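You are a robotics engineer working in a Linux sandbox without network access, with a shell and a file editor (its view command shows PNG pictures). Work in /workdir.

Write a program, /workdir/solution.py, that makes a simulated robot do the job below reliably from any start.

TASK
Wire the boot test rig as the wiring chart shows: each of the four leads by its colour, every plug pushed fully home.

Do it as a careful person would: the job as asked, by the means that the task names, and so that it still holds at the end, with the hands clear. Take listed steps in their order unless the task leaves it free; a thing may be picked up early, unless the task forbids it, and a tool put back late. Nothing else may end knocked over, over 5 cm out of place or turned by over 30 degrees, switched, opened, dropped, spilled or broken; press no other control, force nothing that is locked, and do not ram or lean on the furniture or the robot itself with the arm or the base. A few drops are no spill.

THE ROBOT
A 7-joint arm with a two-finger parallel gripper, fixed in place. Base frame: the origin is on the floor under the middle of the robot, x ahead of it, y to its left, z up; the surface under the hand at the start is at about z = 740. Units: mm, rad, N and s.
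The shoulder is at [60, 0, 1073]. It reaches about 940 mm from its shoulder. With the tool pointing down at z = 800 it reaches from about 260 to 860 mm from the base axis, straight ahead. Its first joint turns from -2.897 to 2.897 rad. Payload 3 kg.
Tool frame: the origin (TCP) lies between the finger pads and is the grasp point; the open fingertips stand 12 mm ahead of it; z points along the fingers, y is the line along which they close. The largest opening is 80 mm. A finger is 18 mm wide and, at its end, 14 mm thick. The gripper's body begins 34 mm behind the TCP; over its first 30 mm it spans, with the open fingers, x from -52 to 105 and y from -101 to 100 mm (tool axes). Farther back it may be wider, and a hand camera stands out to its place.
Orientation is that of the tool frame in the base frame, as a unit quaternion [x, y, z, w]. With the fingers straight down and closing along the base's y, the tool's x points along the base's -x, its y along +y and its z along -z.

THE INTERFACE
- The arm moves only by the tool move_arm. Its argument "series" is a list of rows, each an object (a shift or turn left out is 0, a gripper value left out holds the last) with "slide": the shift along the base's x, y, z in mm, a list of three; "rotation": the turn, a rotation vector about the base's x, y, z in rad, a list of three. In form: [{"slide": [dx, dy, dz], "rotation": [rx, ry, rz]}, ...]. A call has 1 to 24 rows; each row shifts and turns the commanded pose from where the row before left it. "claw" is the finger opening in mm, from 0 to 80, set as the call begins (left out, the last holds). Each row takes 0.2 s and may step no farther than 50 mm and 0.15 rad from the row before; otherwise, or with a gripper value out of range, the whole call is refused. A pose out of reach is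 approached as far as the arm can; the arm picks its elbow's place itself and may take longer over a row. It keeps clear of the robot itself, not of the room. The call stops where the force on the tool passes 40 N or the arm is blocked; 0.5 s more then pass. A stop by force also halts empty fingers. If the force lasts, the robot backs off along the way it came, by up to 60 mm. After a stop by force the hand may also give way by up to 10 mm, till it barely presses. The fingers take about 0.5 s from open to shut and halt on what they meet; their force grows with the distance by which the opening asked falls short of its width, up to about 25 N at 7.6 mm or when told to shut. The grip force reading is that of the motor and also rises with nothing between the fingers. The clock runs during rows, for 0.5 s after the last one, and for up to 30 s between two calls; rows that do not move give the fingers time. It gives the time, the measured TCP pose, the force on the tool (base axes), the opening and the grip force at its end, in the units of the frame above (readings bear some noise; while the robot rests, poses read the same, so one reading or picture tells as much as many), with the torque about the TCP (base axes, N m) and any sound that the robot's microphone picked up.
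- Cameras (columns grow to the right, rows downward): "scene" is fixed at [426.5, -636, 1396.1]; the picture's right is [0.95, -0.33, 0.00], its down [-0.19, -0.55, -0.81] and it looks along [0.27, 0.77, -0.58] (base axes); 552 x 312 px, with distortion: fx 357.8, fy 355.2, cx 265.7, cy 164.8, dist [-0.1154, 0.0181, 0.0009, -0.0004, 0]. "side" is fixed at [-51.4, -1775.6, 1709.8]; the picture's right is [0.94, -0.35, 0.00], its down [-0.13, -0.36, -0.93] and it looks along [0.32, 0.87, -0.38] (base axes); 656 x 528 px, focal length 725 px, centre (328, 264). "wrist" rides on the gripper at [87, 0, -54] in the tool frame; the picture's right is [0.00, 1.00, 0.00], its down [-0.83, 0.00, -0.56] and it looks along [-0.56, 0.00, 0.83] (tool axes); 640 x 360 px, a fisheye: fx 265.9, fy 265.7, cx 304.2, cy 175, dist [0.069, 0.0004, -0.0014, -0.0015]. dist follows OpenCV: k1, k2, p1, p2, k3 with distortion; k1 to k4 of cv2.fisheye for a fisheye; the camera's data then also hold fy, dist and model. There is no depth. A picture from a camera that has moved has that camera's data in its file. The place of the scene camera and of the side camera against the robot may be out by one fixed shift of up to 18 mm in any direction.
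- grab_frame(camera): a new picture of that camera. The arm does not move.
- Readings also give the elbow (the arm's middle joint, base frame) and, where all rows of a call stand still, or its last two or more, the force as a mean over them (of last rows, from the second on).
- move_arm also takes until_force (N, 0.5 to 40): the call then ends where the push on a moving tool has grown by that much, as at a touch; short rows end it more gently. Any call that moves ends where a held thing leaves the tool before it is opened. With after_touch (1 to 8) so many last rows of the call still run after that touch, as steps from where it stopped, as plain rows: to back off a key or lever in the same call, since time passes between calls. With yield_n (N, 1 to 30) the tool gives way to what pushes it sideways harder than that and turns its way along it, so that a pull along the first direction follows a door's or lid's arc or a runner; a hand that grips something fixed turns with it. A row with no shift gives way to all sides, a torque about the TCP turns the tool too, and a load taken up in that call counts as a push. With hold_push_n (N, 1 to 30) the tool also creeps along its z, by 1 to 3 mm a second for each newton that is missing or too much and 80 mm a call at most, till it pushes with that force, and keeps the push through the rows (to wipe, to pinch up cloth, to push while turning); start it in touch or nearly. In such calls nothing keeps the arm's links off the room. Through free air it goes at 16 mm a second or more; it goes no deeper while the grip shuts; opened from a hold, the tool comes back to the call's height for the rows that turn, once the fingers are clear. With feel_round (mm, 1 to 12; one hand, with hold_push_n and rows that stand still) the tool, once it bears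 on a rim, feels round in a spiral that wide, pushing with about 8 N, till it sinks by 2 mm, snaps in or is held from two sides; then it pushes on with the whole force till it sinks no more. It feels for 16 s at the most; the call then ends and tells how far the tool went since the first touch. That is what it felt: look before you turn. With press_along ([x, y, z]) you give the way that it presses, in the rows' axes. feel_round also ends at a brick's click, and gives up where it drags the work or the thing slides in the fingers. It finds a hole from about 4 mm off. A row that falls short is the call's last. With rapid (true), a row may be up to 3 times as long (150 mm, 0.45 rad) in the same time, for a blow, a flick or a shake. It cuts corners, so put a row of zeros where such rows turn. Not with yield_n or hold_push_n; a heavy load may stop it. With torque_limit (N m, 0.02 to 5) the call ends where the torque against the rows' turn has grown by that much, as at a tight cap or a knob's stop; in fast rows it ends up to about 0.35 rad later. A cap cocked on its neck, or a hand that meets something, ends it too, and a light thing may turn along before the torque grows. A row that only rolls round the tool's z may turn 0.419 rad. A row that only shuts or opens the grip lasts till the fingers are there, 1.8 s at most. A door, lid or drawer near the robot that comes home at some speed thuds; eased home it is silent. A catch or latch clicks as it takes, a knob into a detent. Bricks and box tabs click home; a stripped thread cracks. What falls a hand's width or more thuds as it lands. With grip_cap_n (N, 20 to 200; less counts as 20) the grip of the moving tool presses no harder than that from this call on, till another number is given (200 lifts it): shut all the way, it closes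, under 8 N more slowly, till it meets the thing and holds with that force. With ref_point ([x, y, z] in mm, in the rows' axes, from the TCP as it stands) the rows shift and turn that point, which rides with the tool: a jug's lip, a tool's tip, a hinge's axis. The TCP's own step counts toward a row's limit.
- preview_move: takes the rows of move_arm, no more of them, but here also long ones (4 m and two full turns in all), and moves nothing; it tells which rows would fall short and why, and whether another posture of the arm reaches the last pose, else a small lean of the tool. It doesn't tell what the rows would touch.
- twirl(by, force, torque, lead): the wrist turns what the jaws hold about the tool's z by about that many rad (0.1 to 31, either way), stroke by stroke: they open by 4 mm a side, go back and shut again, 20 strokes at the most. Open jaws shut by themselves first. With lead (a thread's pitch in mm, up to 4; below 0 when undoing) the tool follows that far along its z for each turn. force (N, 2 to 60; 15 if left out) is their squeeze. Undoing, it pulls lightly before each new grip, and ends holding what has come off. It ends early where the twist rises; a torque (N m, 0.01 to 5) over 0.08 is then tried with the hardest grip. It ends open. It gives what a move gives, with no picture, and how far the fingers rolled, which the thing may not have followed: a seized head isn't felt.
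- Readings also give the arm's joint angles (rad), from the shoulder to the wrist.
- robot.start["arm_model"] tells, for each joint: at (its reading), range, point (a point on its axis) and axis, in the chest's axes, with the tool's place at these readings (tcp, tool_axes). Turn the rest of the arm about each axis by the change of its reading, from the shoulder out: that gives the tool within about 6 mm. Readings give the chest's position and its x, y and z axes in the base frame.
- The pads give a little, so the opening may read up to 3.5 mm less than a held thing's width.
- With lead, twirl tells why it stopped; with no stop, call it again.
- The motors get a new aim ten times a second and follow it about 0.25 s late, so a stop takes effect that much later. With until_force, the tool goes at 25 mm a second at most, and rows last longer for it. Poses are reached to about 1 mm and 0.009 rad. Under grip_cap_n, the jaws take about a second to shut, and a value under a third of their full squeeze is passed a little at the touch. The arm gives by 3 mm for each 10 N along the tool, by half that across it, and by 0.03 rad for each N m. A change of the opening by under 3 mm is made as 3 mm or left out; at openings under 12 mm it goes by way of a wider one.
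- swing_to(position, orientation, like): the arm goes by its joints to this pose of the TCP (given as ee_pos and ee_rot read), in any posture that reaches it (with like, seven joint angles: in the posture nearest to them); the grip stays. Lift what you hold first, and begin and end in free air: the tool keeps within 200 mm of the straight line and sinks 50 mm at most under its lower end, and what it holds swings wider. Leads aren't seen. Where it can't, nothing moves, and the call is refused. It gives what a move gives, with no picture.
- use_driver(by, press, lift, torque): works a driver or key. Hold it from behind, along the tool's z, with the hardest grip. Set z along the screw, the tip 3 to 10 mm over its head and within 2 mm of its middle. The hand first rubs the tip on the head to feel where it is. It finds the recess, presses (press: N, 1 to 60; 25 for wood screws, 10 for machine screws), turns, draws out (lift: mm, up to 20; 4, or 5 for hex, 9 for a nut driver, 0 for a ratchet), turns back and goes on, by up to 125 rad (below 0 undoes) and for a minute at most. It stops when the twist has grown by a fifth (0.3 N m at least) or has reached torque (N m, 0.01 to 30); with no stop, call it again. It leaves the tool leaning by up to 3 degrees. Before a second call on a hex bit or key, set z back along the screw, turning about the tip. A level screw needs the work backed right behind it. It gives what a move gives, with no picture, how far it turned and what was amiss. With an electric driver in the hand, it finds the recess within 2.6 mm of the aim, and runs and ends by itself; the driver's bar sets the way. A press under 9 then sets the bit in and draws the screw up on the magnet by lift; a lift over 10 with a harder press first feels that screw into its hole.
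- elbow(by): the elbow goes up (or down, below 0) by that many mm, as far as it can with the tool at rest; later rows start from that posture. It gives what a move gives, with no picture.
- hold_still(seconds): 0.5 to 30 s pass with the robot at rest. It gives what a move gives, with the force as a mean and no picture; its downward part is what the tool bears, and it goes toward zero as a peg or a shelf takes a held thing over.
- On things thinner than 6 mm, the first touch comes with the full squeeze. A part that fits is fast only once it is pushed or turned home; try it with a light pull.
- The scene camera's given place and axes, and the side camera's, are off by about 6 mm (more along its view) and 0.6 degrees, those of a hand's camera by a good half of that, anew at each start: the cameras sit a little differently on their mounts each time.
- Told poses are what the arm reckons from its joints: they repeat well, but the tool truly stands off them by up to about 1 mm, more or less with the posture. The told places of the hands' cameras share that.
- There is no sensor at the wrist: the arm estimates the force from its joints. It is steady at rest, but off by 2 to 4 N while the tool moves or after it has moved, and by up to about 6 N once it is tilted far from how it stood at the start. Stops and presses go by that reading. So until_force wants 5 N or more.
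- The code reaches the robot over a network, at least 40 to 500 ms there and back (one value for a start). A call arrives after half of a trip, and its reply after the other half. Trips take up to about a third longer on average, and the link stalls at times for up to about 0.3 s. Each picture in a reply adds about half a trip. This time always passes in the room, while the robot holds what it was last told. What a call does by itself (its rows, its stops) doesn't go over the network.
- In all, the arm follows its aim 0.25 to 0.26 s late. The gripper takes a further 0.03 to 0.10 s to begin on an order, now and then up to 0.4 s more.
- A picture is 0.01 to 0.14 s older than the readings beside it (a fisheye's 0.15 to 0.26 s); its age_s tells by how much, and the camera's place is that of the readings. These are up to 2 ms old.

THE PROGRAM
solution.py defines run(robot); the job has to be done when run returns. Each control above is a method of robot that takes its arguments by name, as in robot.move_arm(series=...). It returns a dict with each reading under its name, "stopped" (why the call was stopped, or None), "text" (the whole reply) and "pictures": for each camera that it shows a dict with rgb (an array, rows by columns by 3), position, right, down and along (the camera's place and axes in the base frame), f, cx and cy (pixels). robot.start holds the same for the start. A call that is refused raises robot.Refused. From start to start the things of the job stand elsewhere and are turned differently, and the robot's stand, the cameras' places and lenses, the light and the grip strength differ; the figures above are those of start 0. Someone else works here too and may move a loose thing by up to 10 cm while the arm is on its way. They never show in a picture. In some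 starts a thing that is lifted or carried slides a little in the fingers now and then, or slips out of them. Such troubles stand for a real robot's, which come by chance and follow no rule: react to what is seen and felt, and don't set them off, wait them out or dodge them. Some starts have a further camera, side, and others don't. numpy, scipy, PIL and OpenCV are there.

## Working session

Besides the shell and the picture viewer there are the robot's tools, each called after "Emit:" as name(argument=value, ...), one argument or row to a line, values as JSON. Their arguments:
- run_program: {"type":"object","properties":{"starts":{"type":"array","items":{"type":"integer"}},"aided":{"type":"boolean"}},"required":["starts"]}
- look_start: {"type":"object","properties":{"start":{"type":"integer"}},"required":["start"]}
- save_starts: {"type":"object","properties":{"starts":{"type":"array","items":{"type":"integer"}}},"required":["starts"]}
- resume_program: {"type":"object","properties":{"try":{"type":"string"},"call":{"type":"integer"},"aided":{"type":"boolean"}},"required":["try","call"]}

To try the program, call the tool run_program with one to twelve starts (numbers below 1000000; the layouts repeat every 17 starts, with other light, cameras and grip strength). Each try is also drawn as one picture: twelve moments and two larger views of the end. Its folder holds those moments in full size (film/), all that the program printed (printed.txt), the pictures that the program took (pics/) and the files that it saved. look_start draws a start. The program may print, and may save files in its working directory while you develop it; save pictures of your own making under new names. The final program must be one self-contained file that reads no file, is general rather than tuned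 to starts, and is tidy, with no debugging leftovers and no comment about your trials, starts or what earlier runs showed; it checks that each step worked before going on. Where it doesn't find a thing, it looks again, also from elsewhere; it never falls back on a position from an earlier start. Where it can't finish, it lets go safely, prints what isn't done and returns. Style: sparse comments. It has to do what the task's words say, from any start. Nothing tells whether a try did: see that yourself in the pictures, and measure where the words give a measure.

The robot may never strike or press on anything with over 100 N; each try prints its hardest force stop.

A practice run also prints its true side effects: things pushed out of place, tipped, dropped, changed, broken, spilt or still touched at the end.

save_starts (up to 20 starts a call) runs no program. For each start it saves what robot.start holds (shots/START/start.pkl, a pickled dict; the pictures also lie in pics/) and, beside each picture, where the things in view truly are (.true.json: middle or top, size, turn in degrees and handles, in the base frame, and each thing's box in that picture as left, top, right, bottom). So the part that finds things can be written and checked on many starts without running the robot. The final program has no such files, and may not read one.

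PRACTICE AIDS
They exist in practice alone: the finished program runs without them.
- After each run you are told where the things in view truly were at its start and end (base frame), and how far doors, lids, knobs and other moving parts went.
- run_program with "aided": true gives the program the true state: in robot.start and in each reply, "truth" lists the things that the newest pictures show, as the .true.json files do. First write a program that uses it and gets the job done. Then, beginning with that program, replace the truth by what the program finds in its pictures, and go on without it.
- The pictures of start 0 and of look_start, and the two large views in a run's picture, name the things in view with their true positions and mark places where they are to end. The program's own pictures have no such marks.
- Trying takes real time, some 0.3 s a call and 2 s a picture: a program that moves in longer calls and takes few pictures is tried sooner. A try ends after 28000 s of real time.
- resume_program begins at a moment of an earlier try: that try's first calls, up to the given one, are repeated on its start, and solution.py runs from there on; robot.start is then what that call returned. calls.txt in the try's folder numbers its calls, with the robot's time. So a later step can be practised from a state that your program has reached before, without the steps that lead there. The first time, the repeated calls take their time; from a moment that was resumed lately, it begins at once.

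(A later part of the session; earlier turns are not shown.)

Emit:
run_program(
  starts=[1701,1703,1706,1708,1710,1712,1714,1715],
)

```text
start 1701: the program ran to its end; ended at 577 s after 299 calls; force stops 0; side effects: none; picture: runs/028_start1701/film.png
truly, at the start (base frame, mm): red lead middle [558.0, 347.0, 744.0]; red plug middle [668.0, 384.0, 747.0], turned -106.0 degrees; red plug middle [633.0, 259.0, 747.0], turned -106.0 degrees; black lead middle [524.0, 501.0, 744.0]; black plug middle [622.0, 547.0, 747.0], turned -96.0 degrees; black plug middle [611.0, 437.0, 747.0], turned -96.0 degrees; yellow lead middle [580.0, -28.0, 744.0]; yellow plug middle [661.0, 65.0, 747.0], turned -78.0 degrees; yellow plug middle [693.0, -81.0, 747.0], turned -78.0 degrees; white lead middle [504.0, 236.0, 744.0]; white plug middle [613.0, 327.0, 746.0], turned -95.0 degrees; white plug middle [597.0, 128.0, 746.0], turned -95.0 degrees
truly, at the end (base frame, mm): red lead middle [629.0, 419.0, 767.0]; red plug middle [717.0, 510.0, 784.0], turned -90.0 degrees; red plug middle [717.0, 327.0, 784.0], turned -91.0 degrees; black lead middle [627.0, 349.0, 768.0]; black plug middle [717.0, 420.0, 784.0], turned -91.0 degrees; black plug middle [717.0, 279.0, 784.0], turned -90.0 degrees; yellow lead middle [626.0, 132.0, 766.0]; yellow plug middle [717.0, 231.0, 784.0], turned -90.0 degrees; yellow plug middle [717.0, 33.0, 784.0], turned -90.0 degrees; white lead middle [628.0, 49.0, 763.0]; white plug middle [715.0, 183.0, 784.0], turned -90.0 degrees; white plug middle [715.0, -85.0, 784.0], turned -90.0 degrees; heat tape roll middle [965.0, 720.0, 750.0], turned -90.0 degrees
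Trying again: the red plug slipped from the fingers.
Trying again: the red plug slipped from the fingers.
Trying again: the black plug slipped from the fingers.
All four leads are wired.

start 1703: the program ran to its end; ended at 714 s after 383 calls; force stops 0; side effects: none; picture: runs/028_start1703/film.png
truly, at the start (base frame, mm): red lead middle [560.0, 259.0, 746.0]; red plug middle [644.0, 337.0, 747.0], turned -81.0 degrees; red plug middle [667.0, 205.0, 747.0], turned -88.0 degrees; black lead middle [599.0, 508.0, 744.0]; black plug middle [681.0, 579.0, 746.0], turned -80.0 degrees; black plug middle [701.0, 470.0, 747.0], turned -80.0 degrees; yellow lead middle [576.0, -190.0, 744.0]; yellow plug middle [672.0, -112.0, 747.0], turned -88.0 degrees; yellow plug middle [677.0, -262.0, 747.0], turned -88.0 degrees; white lead middle [501.0, 228.0, 743.0]; white plug middle [625.0, 296.0, 746.0], turned -106.0 degrees; white plug middle [572.0, 103.0, 746.0], turned -105.0 degrees
truly, at the end (base frame, mm): red lead middle [630.0, 368.0, 762.0]; red plug middle [717.0, 460.0, 784.0], turned -90.0 degrees; red plug middle [717.0, 277.0, 784.0], turned -90.0 degrees; black lead middle [629.0, 302.0, 769.0]; black plug middle [717.0, 370.0, 784.0], turned -91.0 degrees; black plug middle [717.0, 229.0, 784.0], turned -90.0 degrees; yellow lead middle [626.0, 82.0, 766.0]; yellow plug middle [717.0, 181.0, 784.0], turned -90.0 degrees; yellow plug middle [717.0, -17.0, 784.0], turned -90.0 degrees; white lead middle [628.0, -1.0, 763.0]; white plug middle [715.0, 133.0, 784.0], turned -90.0 degrees; white plug middle [715.0, -135.0, 784.0], turned -90.0 degrees; heat tape roll middle [965.0, 670.0, 750.0], turned -90.0 degrees
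Trying again: the black plug slipped from the fingers.
Trying again: the black plug slipped from the fingers.
Trying again: the yellow plug slipped from the fingers.
All four leads are wired.

start 1706: the program ran to its end; ended at 596 s after 344 calls; force stops 0; side effects: none; picture: runs/028_start1706/film.png
truly, at the start (base frame, mm): red lead middle [584.0, 140.0, 744.0]; red plug middle [691.0, 184.0, 747.0], turned -102.0 degrees; red plug middle [664.0, 57.0, 747.0], turned -102.0 degrees; black lead middle [688.0, 466.0, 744.0]; black plug middle [797.0, 473.0, 747.0], turned -116.0 degrees; black plug middle [748.0, 375.0, 747.0], turned -116.0 degrees; yellow lead middle [621.0, -238.0, 744.0]; yellow plug middle [723.0, -168.0, 747.0], turned -93.0 degrees; yellow plug middle [716.0, -318.0, 747.0], turned -93.0 degrees; white lead middle [545.0, 13.0, 744.0]; white plug middle [594.0, 148.0, 747.0], turned -63.0 degrees; white plug middle [679.0, -31.0, 746.0], turned -64.0 degrees
truly, at the end (base frame, mm): red lead middle [678.0, 316.0, 768.0]; red plug middle [767.0, 410.0, 784.0], turned -89.0 degrees; red plug middle [767.0, 227.0, 784.0], turned -90.0 degrees; black lead middle [677.0, 252.0, 770.0]; black plug middle [766.0, 320.0, 783.0], turned -91.0 degrees; black plug middle [767.0, 179.0, 784.0], turned -90.0 degrees; yellow lead middle [676.0, 32.0, 766.0]; yellow plug middle [767.0, 131.0, 784.0], turned -90.0 degrees; yellow plug middle [767.0, -67.0, 784.0], turned -90.0 degrees; white lead middle [678.0, -51.0, 764.0]; white plug middle [765.0, 83.0, 784.0], turned -90.0 degrees; white plug middle [765.0, -185.0, 784.0], turned -90.0 degrees; heat tape roll middle [1015.0, 620.0, 750.0], turned -90.0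 degrees
Trying again: the red plug slipped from the fingers.
Trying again: the black plug slipped from the fingers.
Trying again: the black plug slipped from the fingers.
All four leads are wired.

start 1708: the program ran to its end; ended at 613 s after 307 calls; force stops 1, the hardest at 43 N; side effects: none; picture: runs/028_start1708/film.png
truly, at the start (base frame, mm): red lead middle [544.0, 269.0, 746.0]; red plug middle [656.0, 301.0, 747.0], turned -108.0 degrees; red plug middle [614.0, 172.0, 748.0], turned -111.0 degrees; black lead middle [562.0, 414.0, 744.0]; black plug middle [658.0, 463.0, 747.0], turned -93.0 degrees; black plug middle [652.0, 353.0, 747.0], turned -93.0 degrees; yellow lead middle [545.0, 7.0, 746.0]; yellow plug middle [623.0, 102.0, 747.0], turned -77.0 degrees; yellow plug middle [660.0, -45.0, 747.0], turned -78.0 degrees; white lead middle [563.0, 109.0, 744.0]; white plug middle [635.0, 232.0, 746.0], turned -78.0 degrees; white plug middle [687.0, 37.0, 746.0], turned -75.0 degrees
truly, at the end (base frame, mm): red lead middle [629.0, 417.0, 765.0]; red plug middle [717.0, 510.0, 784.0], turned -90.0 degrees; red plug middle [717.0, 327.0, 783.0], turned -90.0 degrees; black lead middle [627.0, 350.0, 768.0]; black plug middle [717.0, 420.0, 784.0], turned -91.0 degrees; black plug middle [717.0, 279.0, 784.0], turned -91.0 degrees; yellow lead middle [627.0, 133.0, 763.0]; yellow plug middle [717.0, 231.0, 784.0], turned -90.0 degrees; yellow plug middle [717.0, 33.0, 784.0], turned -90.0 degrees; white lead middle [626.0, 48.0, 766.0]; white plug middle [715.0, 183.0, 784.0], turned -90.0 degrees; white plug middle [715.0, -85.0, 784.0], turned -90.0 degrees; heat tape roll middle [965.0, 720.0,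 750.0], turned -90.0 degrees
Trying again: the white plug slipped from the fingers.
Trying again: the white plug slipped from the fingers.
Trying again: the white plug slipped from the fingers.
All four leads are wired.

start 1710: the program ran to its end; ended at 656 s after 343 calls; force stops 0; side effects: none; picture: runs/028_start1710/film.png
truly, at the start (base frame, mm): red lead middle [561.0, 261.0, 744.0]; red plug middle [666.0, 291.0, 747.0], turned -110.0 degrees; red plug middle [641.0, 176.0, 747.0], turned -104.0 degrees; black lead middle [626.0, 261.0, 746.0]; black plug middle [683.0, 352.0, 748.0], turned -63.0 degrees; black plug middle [737.0, 252.0, 747.0], turned -67.0 degrees; yellow lead middle [539.0, -196.0, 743.0]; yellow plug middle [630.0, -111.0, 747.0], turned -84.0 degrees; yellow plug middle [645.0, -261.0, 747.0], turned -84.0 degrees; white lead middle [599.0, 56.0, 744.0]; white plug middle [728.0, 118.0, 746.0], turned -109.0 degrees; white plug middle [663.0, -72.0, 746.0], turned -109.0 degrees
truly, at the end (base frame, mm): red lead middle [678.0, 320.0, 770.0]; red plug middle [767.0, 410.0, 784.0], turned -91.0 degrees; red plug middle [767.0, 227.0, 784.0], turned -90.0 degrees; black lead middle [678.0, 250.0, 767.0]; black plug middle [767.0, 320.0, 784.0], turned -90.0 degrees; black plug middle [767.0, 179.0, 784.0], turned -90.0 degrees; yellow lead middle [676.0, 32.0, 766.0]; yellow plug middle [767.0, 131.0, 784.0], turned -90.0 degrees; yellow plug middle [767.0, -67.0, 784.0], turned -90.0 degrees; white lead middle [679.0, -52.0, 759.0]; white plug middle [765.0, 83.0, 783.0], turned -90.0 degrees; white plug middle [765.0, -185.0, 784.0], turned -90.0 degrees; heat tape roll middle [1015.0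, 620.0, 750.0], turned -90.0 degrees
Trying again: the yellow plug slipped from the fingers.
Trying again: the yellow plug slipped from the fingers.
Trying again: the yellow plug slipped from the fingers.
Trying again: the black plug did not go into boot IN-.
All four leads are wired.

start 1712: the program ran to its end; ended at 669 s after 385 calls; force stops 1, the hardest at 40 N; side effects: none; picture: runs/028_start1712/film.png
truly, at the start (base frame, mm): red lead middle [596.0, 364.0, 745.0]; red plug middle [693.0, 428.0, 747.0], turned -90.0 degrees; red plug middle [691.0, 299.0, 747.0], turned -90.0 degrees; black lead middle [609.0, 402.0, 744.0]; black plug middle [680.0, 483.0, 747.0], turned -71.0 degrees; black plug middle [715.0, 378.0, 747.0], turned -74.0 degrees; yellow lead middle [586.0, -103.0, 744.0]; yellow plug middle [674.0, -16.0, 747.0], turned -83.0 degrees; yellow plug middle [694.0, -165.0, 747.0], turned -83.0 degrees; white lead middle [576.0, 167.0, 744.0]; white plug middle [698.0, 241.0, 746.0], turned -103.0 degrees; white plug middle [651.0, 46.0, 746.0], turned -103.0 degrees
truly, at the end (base frame, mm): red lead middle [629.0, 417.0, 767.0]; red plug middle [717.0, 510.0, 784.0], turned -90.0 degrees; red plug middle [717.0, 327.0, 783.0], turned -90.0 degrees; black lead middle [627.0, 350.0, 769.0]; black plug middle [717.0, 420.0, 784.0], turned -90.0 degrees; black plug middle [717.0, 279.0, 784.0], turned -90.0 degrees; yellow lead middle [626.0, 132.0, 766.0]; yellow plug middle [717.0, 231.0, 784.0], turned -90.0 degrees; yellow plug middle [717.0, 33.0, 784.0], turned -90.0 degrees; white lead middle [628.0, 49.0, 760.0]; white plug middle [715.0, 183.0, 784.0], turned -90.0 degrees; white plug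 middle [715.0, -85.0, 783.0], turned -90.0 degrees; heat tape roll middle [965.0, 720.0, 750.0], turned -90.0 degrees
Trying again: the fingers did not get down to the table.
Trying again: the fingers did not get down to the table.
Trying again: the fingers did not get down to the table.
Trying again: no room to move the red plug.
Trying again: the red plug slipped from the fingers.
Trying again: the white plug slipped from the fingers.
Trying again: the white plug slipped from the fingers.
All four leads are wired.

start 1714: the program ran to its end; ended at 808 s after 442 calls; force stops 0; side effects: none; picture: runs/028_start1714/film.png
truly, at the start (base frame, mm): red lead middle [588.0, 240.0, 744.0]; red plug middle [685.0, 304.0, 747.0], turned -91.0 degrees; red plug middle [684.0, 174.0, 747.0], turned -91.0 degrees; black lead middle [537.0, 376.0, 744.0]; black plug middle [608.0, 459.0, 747.0], turned -71.0 degrees; black plug middle [643.0, 354.0, 747.0], turned -71.0 degrees; yellow lead middle [501.0, -109.0, 743.0]; yellow plug middle [625.0, -104.0, 747.0], turned -125.0 degrees; yellow plug middle [538.0, -227.0, 747.0], turned -125.0 degrees; white lead middle [521.0, 178.0, 744.0]; white plug middle [647.0, 244.0, 747.0], turned -106.0 degrees; white plug middle [590.0, 53.0, 746.0], turned -107.0 degrees
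truly, at the end (base frame, mm): red lead middle [629.0, 319.0, 767.0]; red plug middle [717.0, 410.0, 784.0], turned -91.0 degrees; red plug middle [717.0, 227.0, 784.0], turned -90.0 degrees; black lead middle [628.0, 250.0, 768.0]; black plug middle [717.0, 320.0, 784.0], turned -90.0 degrees; black plug middle [717.0, 179.0, 784.0], turned -90.0 degrees; yellow lead middle [626.0, 32.0, 765.0]; yellow plug middle [717.0, 131.0, 784.0], turned -90.0 degrees; yellow plug middle [717.0, -67.0, 784.0], turned -90.0 degrees; white lead middle [629.0, -51.0, 761.0]; white plug middle [715.0, 83.0, 783.0], turned -90.0 degrees; white plug middle [715.0, -185.0, 784.0], turned -90.0 degrees; heat tape roll middle [965.0, 620.0, 750.0], turned -90.0 degrees
Trying again: the white plug slipped from the fingers.
Trying again: the red plug slipped from the fingers.
Trying again: the red plug slipped from the fingers.
Trying again: the black plug did not go into boot IN-.
Trying again: the black plug is no longer where it was seen.
Trying again: the black plug is no longer where it was seen.
All four leads are wired.

start 1715: the program ran to its end; ended at 980 s after 525 calls; force stops 0; side effects: none; picture: runs/028_start1715/film.png
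truly, at the start (base frame, mm): red lead middle [591.0, 230.0, 744.0]; red plug middle [686.0, 296.0, 747.0], turned -89.0 degrees; red plug middle [688.0, 166.0, 747.0], turned -89.0 degrees; black lead middle [552.0, 462.0, 744.0]; black plug middle [619.0, 548.0, 747.0], turned -68.0 degrees; black plug middle [659.0, 446.0, 747.0], turned -68.0 degrees; yellow lead middle [625.0, -180.0, 744.0]; yellow plug middle [665.0, -63.0, 747.0], turned -56.0 degrees; yellow plug middle [749.0, -187.0, 747.0], turned -56.0 degrees; white lead middle [511.0, 259.0, 743.0]; white plug middle [620.0, 350.0, 746.0], turned -94.0 degrees; white plug middle [604.0, 151.0, 746.0], turned -94.0 degrees
truly, at the end (base frame, mm): red lead middle [630.0, 417.0, 773.0]; red plug middle [717.0, 327.0, 783.0], turned 90.0 degrees; red plug middle [717.0, 510.0, 784.0], turned 89.0 degrees; black lead middle [627.0, 350.0, 770.0]; black plug middle [717.0, 420.0, 784.0], turned -91.0 degrees; black plug middle [717.0, 279.0, 784.0], turned -90.0 degrees; yellow lead middle [627.0, 127.0, 760.0]; yellow plug middle [717.0, 231.0, 783.0], turned -90.0 degrees; yellow plug middle [717.0, 33.0, 784.0], turned -90.0 degrees; white lead middle [627.0, 48.0, 766.0]; white plug middle [715.0, 183.0, 783.0], turned -90.0 degrees; white plug middle [715.0, -85.0, 783.0], turned -90.0 degrees; heat tape roll middle [965.0, 720.0, 750.0], turned -90.0 degrees
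Trying again: the red plug did not go into supply +.
Trying again: the red plug slipped from the fingers.
Trying again: the red plug slipped from the fingers.
Trying again: the red plug slipped from the fingers.
Trying again: no room to move the red plug.
Trying again: the red plug did not go into boot IN+.
All four leads are wired.
```

```bash
cd /workdir && cat final.sh && ./final.sh && wc -l solution.py && cat solution.py | sed -n 1,420p
```

```text
#!/bin/bash
# final single file: sources without the dbg lines
cd /workdir; python3 - <<'P'
import glob,re
parts=[open(f).read().strip('\n') for f in sorted(glob.glob('src/[a-m]_*.py'))]
s='\n\n\n'.join(parts)+'\n'
s=''.join(l for l in s.splitlines(True) if not re.match(r'\s*dbg\(',l))
assert 'dbg' not in s and '_EXTRA' not in s
open('solution.py','w').write(s)
P
python3 -m py_compile solution.py; awk 'length>120{print FILENAME": "FNR": "length}' solution.py; python3 -m pyflakes solution.py 2>/dev/null; wc -l solution.py
1210 solution.py
1210 solution.py
"""Wire the boot test rig: find the sockets and the leads, then plug in every end."""
import contextlib
import itertools
from collections import namedtuple

import cv2
import numpy as np
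from scipy import ndimage, sparse
from scipy.optimize import least_squares
from scipy.sparse.csgraph import dijkstra
from scipy.spatial.transform import Rotation

UP = np.array([0.0, 0.0, 1.0])

# The rig's frame: origin on the mat under the middle of the boot unit's panel,
# x into the instruments, y to the left. Lengths in mm.
MAT_LEVEL, MAT_THICKNESS = 742.0, 2.0
SOCKET_HEIGHT = 42.0
# name: (middle y, width, height, depth, panel colour)
UNITS = {
    "supply": (211, 146, 120, 135, (160, 165, 150)),
    "boot": (0, 205, 90, 125, (28, 65, 125)),
    "meter": (-195, 122, 108, 130, (150, 112, 15)),
    "dock": (-340, 98, 72, 125, (40, 45, 47)),
}
# name: (unit, y, colour of the surround)
SOCKETS = {
    "supply +": ("supply", 256, (160, 35, 30)),
    "supply GND": ("supply", 211, (35, 130, 55)),
    "supply -": ("supply", 166, (30, 32, 34)),
    "boot IN+": ("boot", 72, (160, 35, 30)),
    "boot IN-": ("boot", 24, (30, 32, 34)),
    "boot SENSE": ("boot", -24, (175, 155, 25)),
    "boot USB": ("boot", -72, (150, 160, 165)),
    "meter A": ("meter", -168, (115, 125, 120)),
    "meter V": ("meter", -222, (115, 125, 120)),
    "dock USB": ("dock", -340, (150, 160, 165)),
}
CHART = {
    "red": ("supply +", "boot IN+"),
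    "black": ("supply -", "boot IN-"),
    "yellow": ("boot SENSE", "meter V"),
    "white": ("boot USB", "dock USB"),
}
# Each lead's length between the middles of its plugs.
LENGTHS = {"red": 366, "black": 350, "yellow": 390, "white": 441}
MAT_COLOUR = (53, 82, 66)
TABLE_COLOUR = (98, 103, 104)
LEAD_COLOURS = {"red": (145, 55, 50), "black": (29, 34, 32), "yellow": (165, 135, 42), "white": (168, 171, 163)}
BLACK_SHEEN = (54, 55, 54)
# A plug's body, and how far its metal stands out ahead.
Shape = namedtuple("Shape", "length width height pin")
BANANA, USB = Shape(30, 10.5, 10.5, 11), Shape(27.5, 16, 9, 9)
PLUGS = {"red": BANANA, "black": BANANA, "yellow": BANANA, "white": USB}


class Trouble(Exception):
    """A step did not work."""


def unit(v):
    return v / np.maximum(np.linalg.norm(v, axis=-1, keepdims=True), 1e-9)


def wrap(angle):
    return (angle + np.pi) % (2 * np.pi) - np.pi


def heading(yaw):
    return np.array([np.cos(yaw), np.sin(yaw), 0.0])


def frame(yaw, pitch=0.0, roll=0.0):
    """Axes with x along the heading; a positive pitch raises x."""
    return Rotation.from_euler("ZYX", [yaw, -pitch, roll]).as_matrix()


def tool_axes(yaw, pitch):
    """Fingers down, swung towards the heading by pitch, with the camera trailing."""
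    return frame(yaw, pitch) * [-1, 1, -1]


def box_points(lo, hi, n=2):
    return np.array(list(itertools.product(*(np.linspace(a, b, n) for a, b in zip(lo, hi)))))


def sample(image, uv, outside=0.0):
    flat = uv.reshape(-1, 2).astype(np.float32)
    count = len(flat)
    flat = np.pad(flat, ((0, -count % 1024), (0, 0))).reshape(-1, 1024, 2)
    out = cv2.remap(image, flat, None, cv2.INTER_LINEAR, borderValue=(outside,) * 4)
    return out.reshape(-1, *image.shape[2:])[:count].reshape(uv.shape[:-1] + image.shape[2:])


def tint(rgb):
    """Two colour ratios and the brightness, in logarithms."""
    c = np.log(np.asarray(rgb, np.float32) + 12)
    return np.stack([c[..., 0] - c[..., 1], c[..., 2] - c[..., 1], 0.5 * c.mean(-1)], -1)


def camera_axes(picture):
    return Rotation.from_matrix(np.array([picture["right"], picture["down"], picture["along"]]).T).as_matrix()


class View:
    """A picture of the fisheye wrist camera, with its geometry."""

    def __init__(self, picture, tool_at, tool, opening, mount):
        self.rgb = np.asarray(picture["rgb"], np.float32)
        self.focal = np.array([picture["f"], picture.get("fy", picture["f"])])
        self.centre = np.array([picture["cx"], picture["cy"]])
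        self.bend = np.append(np.asarray(picture["dist"], float)[3::-1], 1.0)
        self.told_axes = camera_axes(picture)
        self.tool_at, self.tool, self.opening = tool_at, tool, opening
        self.remount(mount)
        self.clear = self.unhidden()

    def remount(self, mount):
        self.at = self.tool_at + self.told_axes @ mount[:3]
        self.axes = self.told_axes @ Rotation.from_rotvec(mount[3:]).as_matrix()

    def project(self, points):
        q = (points - self.at) @ self.axes
        r = np.maximum(np.hypot(q[..., 0], q[..., 1]), 1e-9)
        angle = np.minimum(np.arctan2(r, q[..., 2]), 1.6)
        scale = angle * np.polyval(self.bend, angle ** 2) / r
        return self.centre + self.focal * q[..., :2] * scale[..., None]

    def outline(self, mask, points, value):
        hull = cv2.convexHull(np.round(self.project(points)).astype(np.int32))
        cv2.fillConvexPoly(mask, hull, value)

    def unhidden(self):
        """1 where the picture shows the room rather than the hand or the lens's rim."""
        rows, cols = np.indices(self.rgb.shape[:2])
        mask = (np.hypot(cols - self.centre[0], rows - self.centre[1]) < 1.14 * self.focal[0]).astype(np.float32)
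        gap = self.opening / 2
        parts = [box_points((-22, y, -56), (22, y + 26, -31)) for y in range(-104, 104, 26)]
        for side in (1, -1):
            parts.append(box_points((-10, gap - 3.5, -9), (10.5, gap + 17, 14), 3) * [1, side, 1])
            parts.append(box_points((-12, gap + 2, -36), (13, gap + 31, -6), 3) * [1, side, 1])
        for part in parts:
            self.outline(mask, self.tool_at + part @ self.tool.T, 0)
        return mask


class Arm:
    """Moves by absolute poses and keeps track of the commanded one."""

    def __init__(self, robot):
        self.robot = robot
        self.reading = robot.start
        self.aim_at, self.aim = self.at, self.axes
        self.start_pose = self.at, self.axes
        # A snap is a plug going home, a pop one coming out.
        self.sounds = set()
        self.model = {key: np.array(robot.start["arm_model"][key], float) for key in ("at", "range", "point", "axis")}
        self.model["point"] = robot.start["chest position"] + self.model["point"] @ robot.start["chest axes"]
        self.model["axis"] = self.model["axis"] @ robot.start["chest axes"]
        # The camera's offset from the TCP and its turn, in its own told axes.
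        picture = robot.grab_frame(camera="wrist")["pictures"]["wrist"]
        self.mount = np.append((picture["position"] - self.at) @ camera_axes(picture), np.zeros(3))

    @property
    def at(self):
        return np.array(self.reading["ee_pos"], float)

    @property
    def axes(self):
        return Rotation.from_quat(self.reading["ee_rot"]).as_matrix()

    @property
    def opening(self):
        return self.reading["gripper_width"]

    def take_in(self, reply):
        self.reading = reply
        heard = " ".join(line for line in reply["text"].splitlines() if line.startswith("heard"))
        self.sounds |= {sound for sound in ("snap", "pop") if sound in heard}

    def posture(self, at, axes):
        """Joint angles that reach a pose with the elbow up, or None."""
        def errors(joints):
            place, turned = self.start_pose
            turns = Rotation.from_rotvec(self.model["axis"] * (joints - self.model["at"])[:, None]).as_matrix()
            for point, turn in zip(self.model["point"][::-1], turns[::-1]):
                place, turned = point + turn @ (place - point), turn @ turned
            return np.concatenate([place - at, 200 * (turned - axes).ravel(), 0.5 * joints[[2, 4]]])

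        lo, hi = (self.model["range"] + [0.08, -0.08]).T
        lo[2:6], hi[[2, 4]] = (-0.6, 0.75, -1.0, -0.42), (0.6, 1.0)
        bearing = np.arctan2(*(at - self.model["point"][0])[1::-1])
        guess = [bearing, 0.4, 0, 2.0, 0, 0.8, bearing - np.arctan2(-axes[1, 0], -axes[0, 0])]
        fit = least_squares(errors, np.clip(guess, lo + 0.01, hi - 0.01), bounds=(lo, hi), max_nfev=40)
        return fit.x if np.abs(fit.fun).max() < 1 else None

    def swing(self, at, axes):
        """Goes by the joints, which also keeps the elbow from drifting; False if it can't."""
        like = self.posture(at, axes)
        if like is None:
            return False
        try:
            self.take_in(self.robot.swing_to(position=at.tolist(), like=like.tolist(),
                                             orientation=Rotation.from_matrix(axes).as_quat().tolist()))
        except self.robot.Refused:
            return False
        self.aim_at, self.aim = (self.at, self.axes) if self.reading["stopped"] else (at, axes)
        return not self.reading["stopped"]

    def rows_to(self, poses, step):
        rows, at, axes = [], self.aim_at, self.aim
        for goal, goal_axes in poses:
            goal_axes = axes if goal_axes is None else goal_axes
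            shift = goal - at
            turn = Rotation.from_matrix(goal_axes @ axes.T).as_rotvec()
            count = int(np.ceil(max(np.linalg.norm(shift) / step, np.linalg.norm(turn) / 0.12, 1)))
            rows += [{"slide": (shift / count).tolist(), "rotation": (turn / count).tolist()}] * count
            at, axes = goal, goal_axes
        return rows

    def send(self, rows, **options):
        """Runs the rows; False if they were stopped or fell short."""
        for first in range(0, len(rows), 24):
            part = rows[first:first + 24]
            self.take_in(self.robot.move_arm(series=part, **options))
            for row in part:
                self.aim_at = self.aim_at + row["slide"]
                self.aim = Rotation.from_rotvec(row["rotation"]).as_matrix() @ self.aim
            miss = np.linalg.norm(self.aim_at - self.at)
            skew = Rotation.from_matrix(self.aim @ self.axes.T).magnitude()
            if self.reading["stopped"] or miss > 6 or skew > 0.05:
                self.aim_at = self.at
                if skew > 0.015:
                    self.aim = self.axes
                return False
        return True

    def through(self, poses, step=40, rest=1, **options):
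        return self.send(self.rows_to(poses, step) + self.still(rest), **options)

    def go(self, at, axes=None, **options):
        return self.through([(np.asarray(at, float), axes)], **options)

    def shift(self, by, **options):
        return self.go(self.aim_at + by, **options)

    def still(self, count):
        return [{"slide": [0.0] * 3, "rotation": [0.0] * 3}] * count

    def grip(self, opening):
        self.send(self.still(2), claw=float(opening))

    def look(self):
        picture = self.robot.grab_frame(camera="wrist")["pictures"]["wrist"]
        return View(picture, self.at, self.axes, self.opening, self.mount)


PAD_CORNER = np.array([7.5, 10.0, -3.9])


class Rig:
    """The place of the row of instruments and of each socket."""

    def __init__(self, origin, yaw):
        self.origin, self.yaw = np.asarray(origin, float), yaw
        self.sockets = {name: self.world((0, y, SOCKET_HEIGHT)) for name, (_, y, _) in SOCKETS.items()}

    def world(self, points):
        return self.origin + np.asarray(points, float) @ frame(self.yaw).T

    def local(self, points):
        return (np.asarray(points, float) - self.origin) @ frame(self.yaw)

    def housings(self, margin):
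        """The lowest and highest corner of each instrument, in the rig's frame."""
        return [(np.array([0, y - width / 2, 0]) - margin, np.array([depth, y + width / 2, height]) + margin)
                for y, width, height, depth, _ in UNITS.values()]


def panel_samples():
    points, colours = [], []
    for owner, y, colour in SOCKETS.values():
        for a in np.arange(6) * np.pi / 3:
            points += [(0, y + r * np.cos(a), SOCKET_HEIGHT + 0.9 * r * np.sin(a)) for r in (6, 14)]
            colours += [colour, UNITS[owner][4]]
    for middle, width, _, _, colour in UNITS.values():
        for y in middle + np.linspace(-1, 1, 7) * (width / 2 - 6):
            points += [(0, y, 7), (0, y, 58), (-9, y, 0)]
            colours += [colour, colour, np.multiply(MAT_COLOUR, 1.15)]
    return np.array(points, float), tint(colours)


def rig_mismatch(view, image, places):
    points, colours = panel_samples()
    costs = []
    for chunk in np.array_split(places, len(places) // 1000 + 1):
        x, y, yaw = chunk.T
        c, s = np.cos(yaw)[:, None], np.sin(yaw)[:, None]
        world = np.stack([x[:, None] + c * points[:, 0] - s * points[:, 1],
                          y[:, None] + s * points[:, 0] + c * points[:, 1],
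                          np.broadcast_to(MAT_LEVEL + points[:, 2], (len(x), len(points)))], -1)
        error = sample(image, view.project(world), 9.0) - colours
        error[..., 2] -= np.clip(np.median(error[..., 2], axis=1), -0.4, 0.4)[:, None]
        costs.append(np.minimum(np.linalg.norm(error, axis=-1), 0.7).mean(1))
    return np.concatenate(costs)


def spot_rig(view):
    """The row's rough place, from the colours of its panels."""
    image = tint(view.rgb)
    image[view.clear == 0] = 9.0
    ranges = [np.arange(560, 960, 12), np.arange(-250, 550, 16), np.radians(np.arange(-12, 13, 4))]
    for steps in ((3, 4, 0.017), (1, 1.3, 0.005), None):
        places = np.array(list(itertools.product(*ranges)))
        costs = rig_mismatch(view, image, places)
        best = places[costs.argmin()]
        if steps:
            ranges = [b + s * np.arange(-5, 6) for b, s in zip(best, steps)]
    return Rig((best[0], best[1], MAT_LEVEL), best[2]), costs.min()


def socket_pixel(view, rig, name, reach):
    """Where the picture shows the middle of a socket, or None."""
    owner, _, colour = SOCKETS[name]
    middle, pitch = rig.sockets[name], 0.4
    sight = middle - view.at
    if unit(sight) @ heading(rig.yaw) < 0.42 or np.linalg.norm(sight) > 380:
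        return None
    across = heading(rig.yaw + np.pi / 2)
    size = 30 + int(reach / pitch)
    down, side = np.mgrid[-size:size + 1, -size:size + 1] * pitch
    uv = view.project(middle + side[..., None] * across + down[..., None] * UP)
    if sample(view.clear, uv[size - 30:size + 31:5, size - 30:size + 31:5]).min() < 1:
        return None
    v, u = np.abs(np.mgrid[-29:30, -29:30] * pitch)
    if "USB" in name:
        outer, inner = np.maximum(u - 10, v - 6), np.maximum(u - 6.7, v - 3.1)
    else:
        outer, inner = np.hypot(u, v) - 8.5, np.hypot(u, v) - 2.3
    model = np.array(UNITS[owner][4], float)
    for edge, paint in ((outer, colour), (inner, (25, 28, 28))):
        cover = np.clip(0.5 - edge / 1.2, 0, 1)[..., None]
        model = model * (1 - cover) + cover * np.array(paint)
    match = cv2.matchTemplate(np.sqrt(sample(view.rgb, uv)), np.sqrt(model).astype(np.float32), cv2.TM_CCOEFF_NORMED)
    row, col = np.unravel_index(match.argmax(), match.shape)
    if match[row, col] < 0.7 or not (0 < row < len(match) - 1 and 0 < col < len(match) - 1):
        return None
    peak = [i + 0.5 * (a - c) / (a - 2 * b + c) - (len(match) - 1) / 2
            for i, (a, b, c) in ((col, match[row, col - 1:col + 2]), (row, match[row - 1:row + 2, col]))]
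    return view.project(middle + pitch * (peak[0] * across + peak[1] * UP))


def pad_corner(view, side):
    """The corner where a dark pad meets its light finger, as a point in space."""
    corner = (PAD_CORNER + [0, view.opening / 2, 0]) * [1, side, 1] + [0, 0.5, 0]
    return view.tool_at + view.tool @ corner


def pad_pixel(view, image, side):
    corner = pad_corner(view, side)
    middle = view.project(corner)
    light, dark = [], []
    for way in (-view.tool[:, 0], view.tool[:, 2]):
        edge = view.project(corner + np.linspace(1.5, 13, 14)[:, None] * way)
        normal = unit(edge[-1] - edge[0])[::-1] * [1, -1]
        normal *= np.sign(normal[0]) * side
        light.append(edge + 1.3 * normal)
        dark.append(edge - 1.3 * normal)
    best = np.zeros(2)
    for reach, step in ((30, 1), (1, 0.1)):
        shifts = best + box_points((-reach, -reach), (reach, reach), int(2 * reach / step) + 1)
        bright, dim = (sample(image, np.array(p) + shifts[:, None, None]) for p in (light, dark))
        best = shifts[np.sqrt(np.maximum(bright - dim, 0)).mean(-1).prod(-1).argmax()]
    return middle + best


def refine_rig(rig, views, mount):
    """Fits the sockets and the camera's seat on the hand to all the views together."""
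    names, told = list(SOCKETS), mount
    drawn = np.array([(0, SOCKETS[n][1], SOCKET_HEIGHT) for n in names], float)
    image = cv2.GaussianBlur(np.mean([view.rgb.mean(-1) for view in views], axis=0), (0, 0), 0.7)
    pads = np.array([pad_pixel(views[0], image, side) for side in (1, -1)])
    corners = np.array([pad_corner(views[0], side) for side in (1, -1)])
    for reach in (20, 4):
        seen = []
        for view in views:
            found = {i: socket_pixel(view, rig, n, reach) for i, n in enumerate(names)}
            found = {i: uv for i, uv in found.items() if uv is not None}
            if found:
                seen.append((view, list(found), np.array(list(found.values()))))
        counts = np.bincount([i for _, which, _ in seen for i in which], minlength=len(names))
        if (counts >= 2).sum() < (6 if reach > 4 else len(names)):
            raise Trouble("too few sockets seen")

        def unpack(p):
            return p[6:9] + (drawn + p[10:40].reshape(-1, 3)) @ frame(p[9]).T

        def errors(p):
            points, out = unpack(p), [(p[:6] - told) / [3, 3, 6, 0.006, 0.006, 0.006], p[10:40] / 0.4]
            views[0].remount(p[:6])
            miss = (views[0].project(corners) - pads).ravel() / 0.6
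            out.append(miss / (1 + (miss / 3) ** 2) ** 0.25)
            for (view, which, uv), wobble in zip(seen, p[40:].reshape(-1, 6)):
                view.remount(p[:6] + wobble)
                miss = (view.project(points[which]) - uv).ravel() / 0.25
                out += [miss / (1 + (miss / 3) ** 2) ** 0.25, wobble[:3] / 0.35, wobble[3:] / 0.001]
            return np.concatenate(out)

        start = np.concatenate([mount, rig.origin, [rig.yaw], np.zeros(30 + 6 * len(seen))])
        fit = least_squares(errors, start, x_scale="jac", max_nfev=25).x
        mount, rig = fit[:6], Rig(fit[6:9], fit[9])
        rig.sockets = dict(zip(names, unpack(fit)))
        for view in views:
            view.remount(mount)
    return rig, mount


def find_rig(arm):
    # Hand places in the rig's frame, with heading and pitch in degrees.
    close_ups = [(-95, 250, 120, -10, 20), (-80, 215, 115, 18, 22), (-65, 150, 160, 0, 0), (-80, 40, 110, -20, 26),
```

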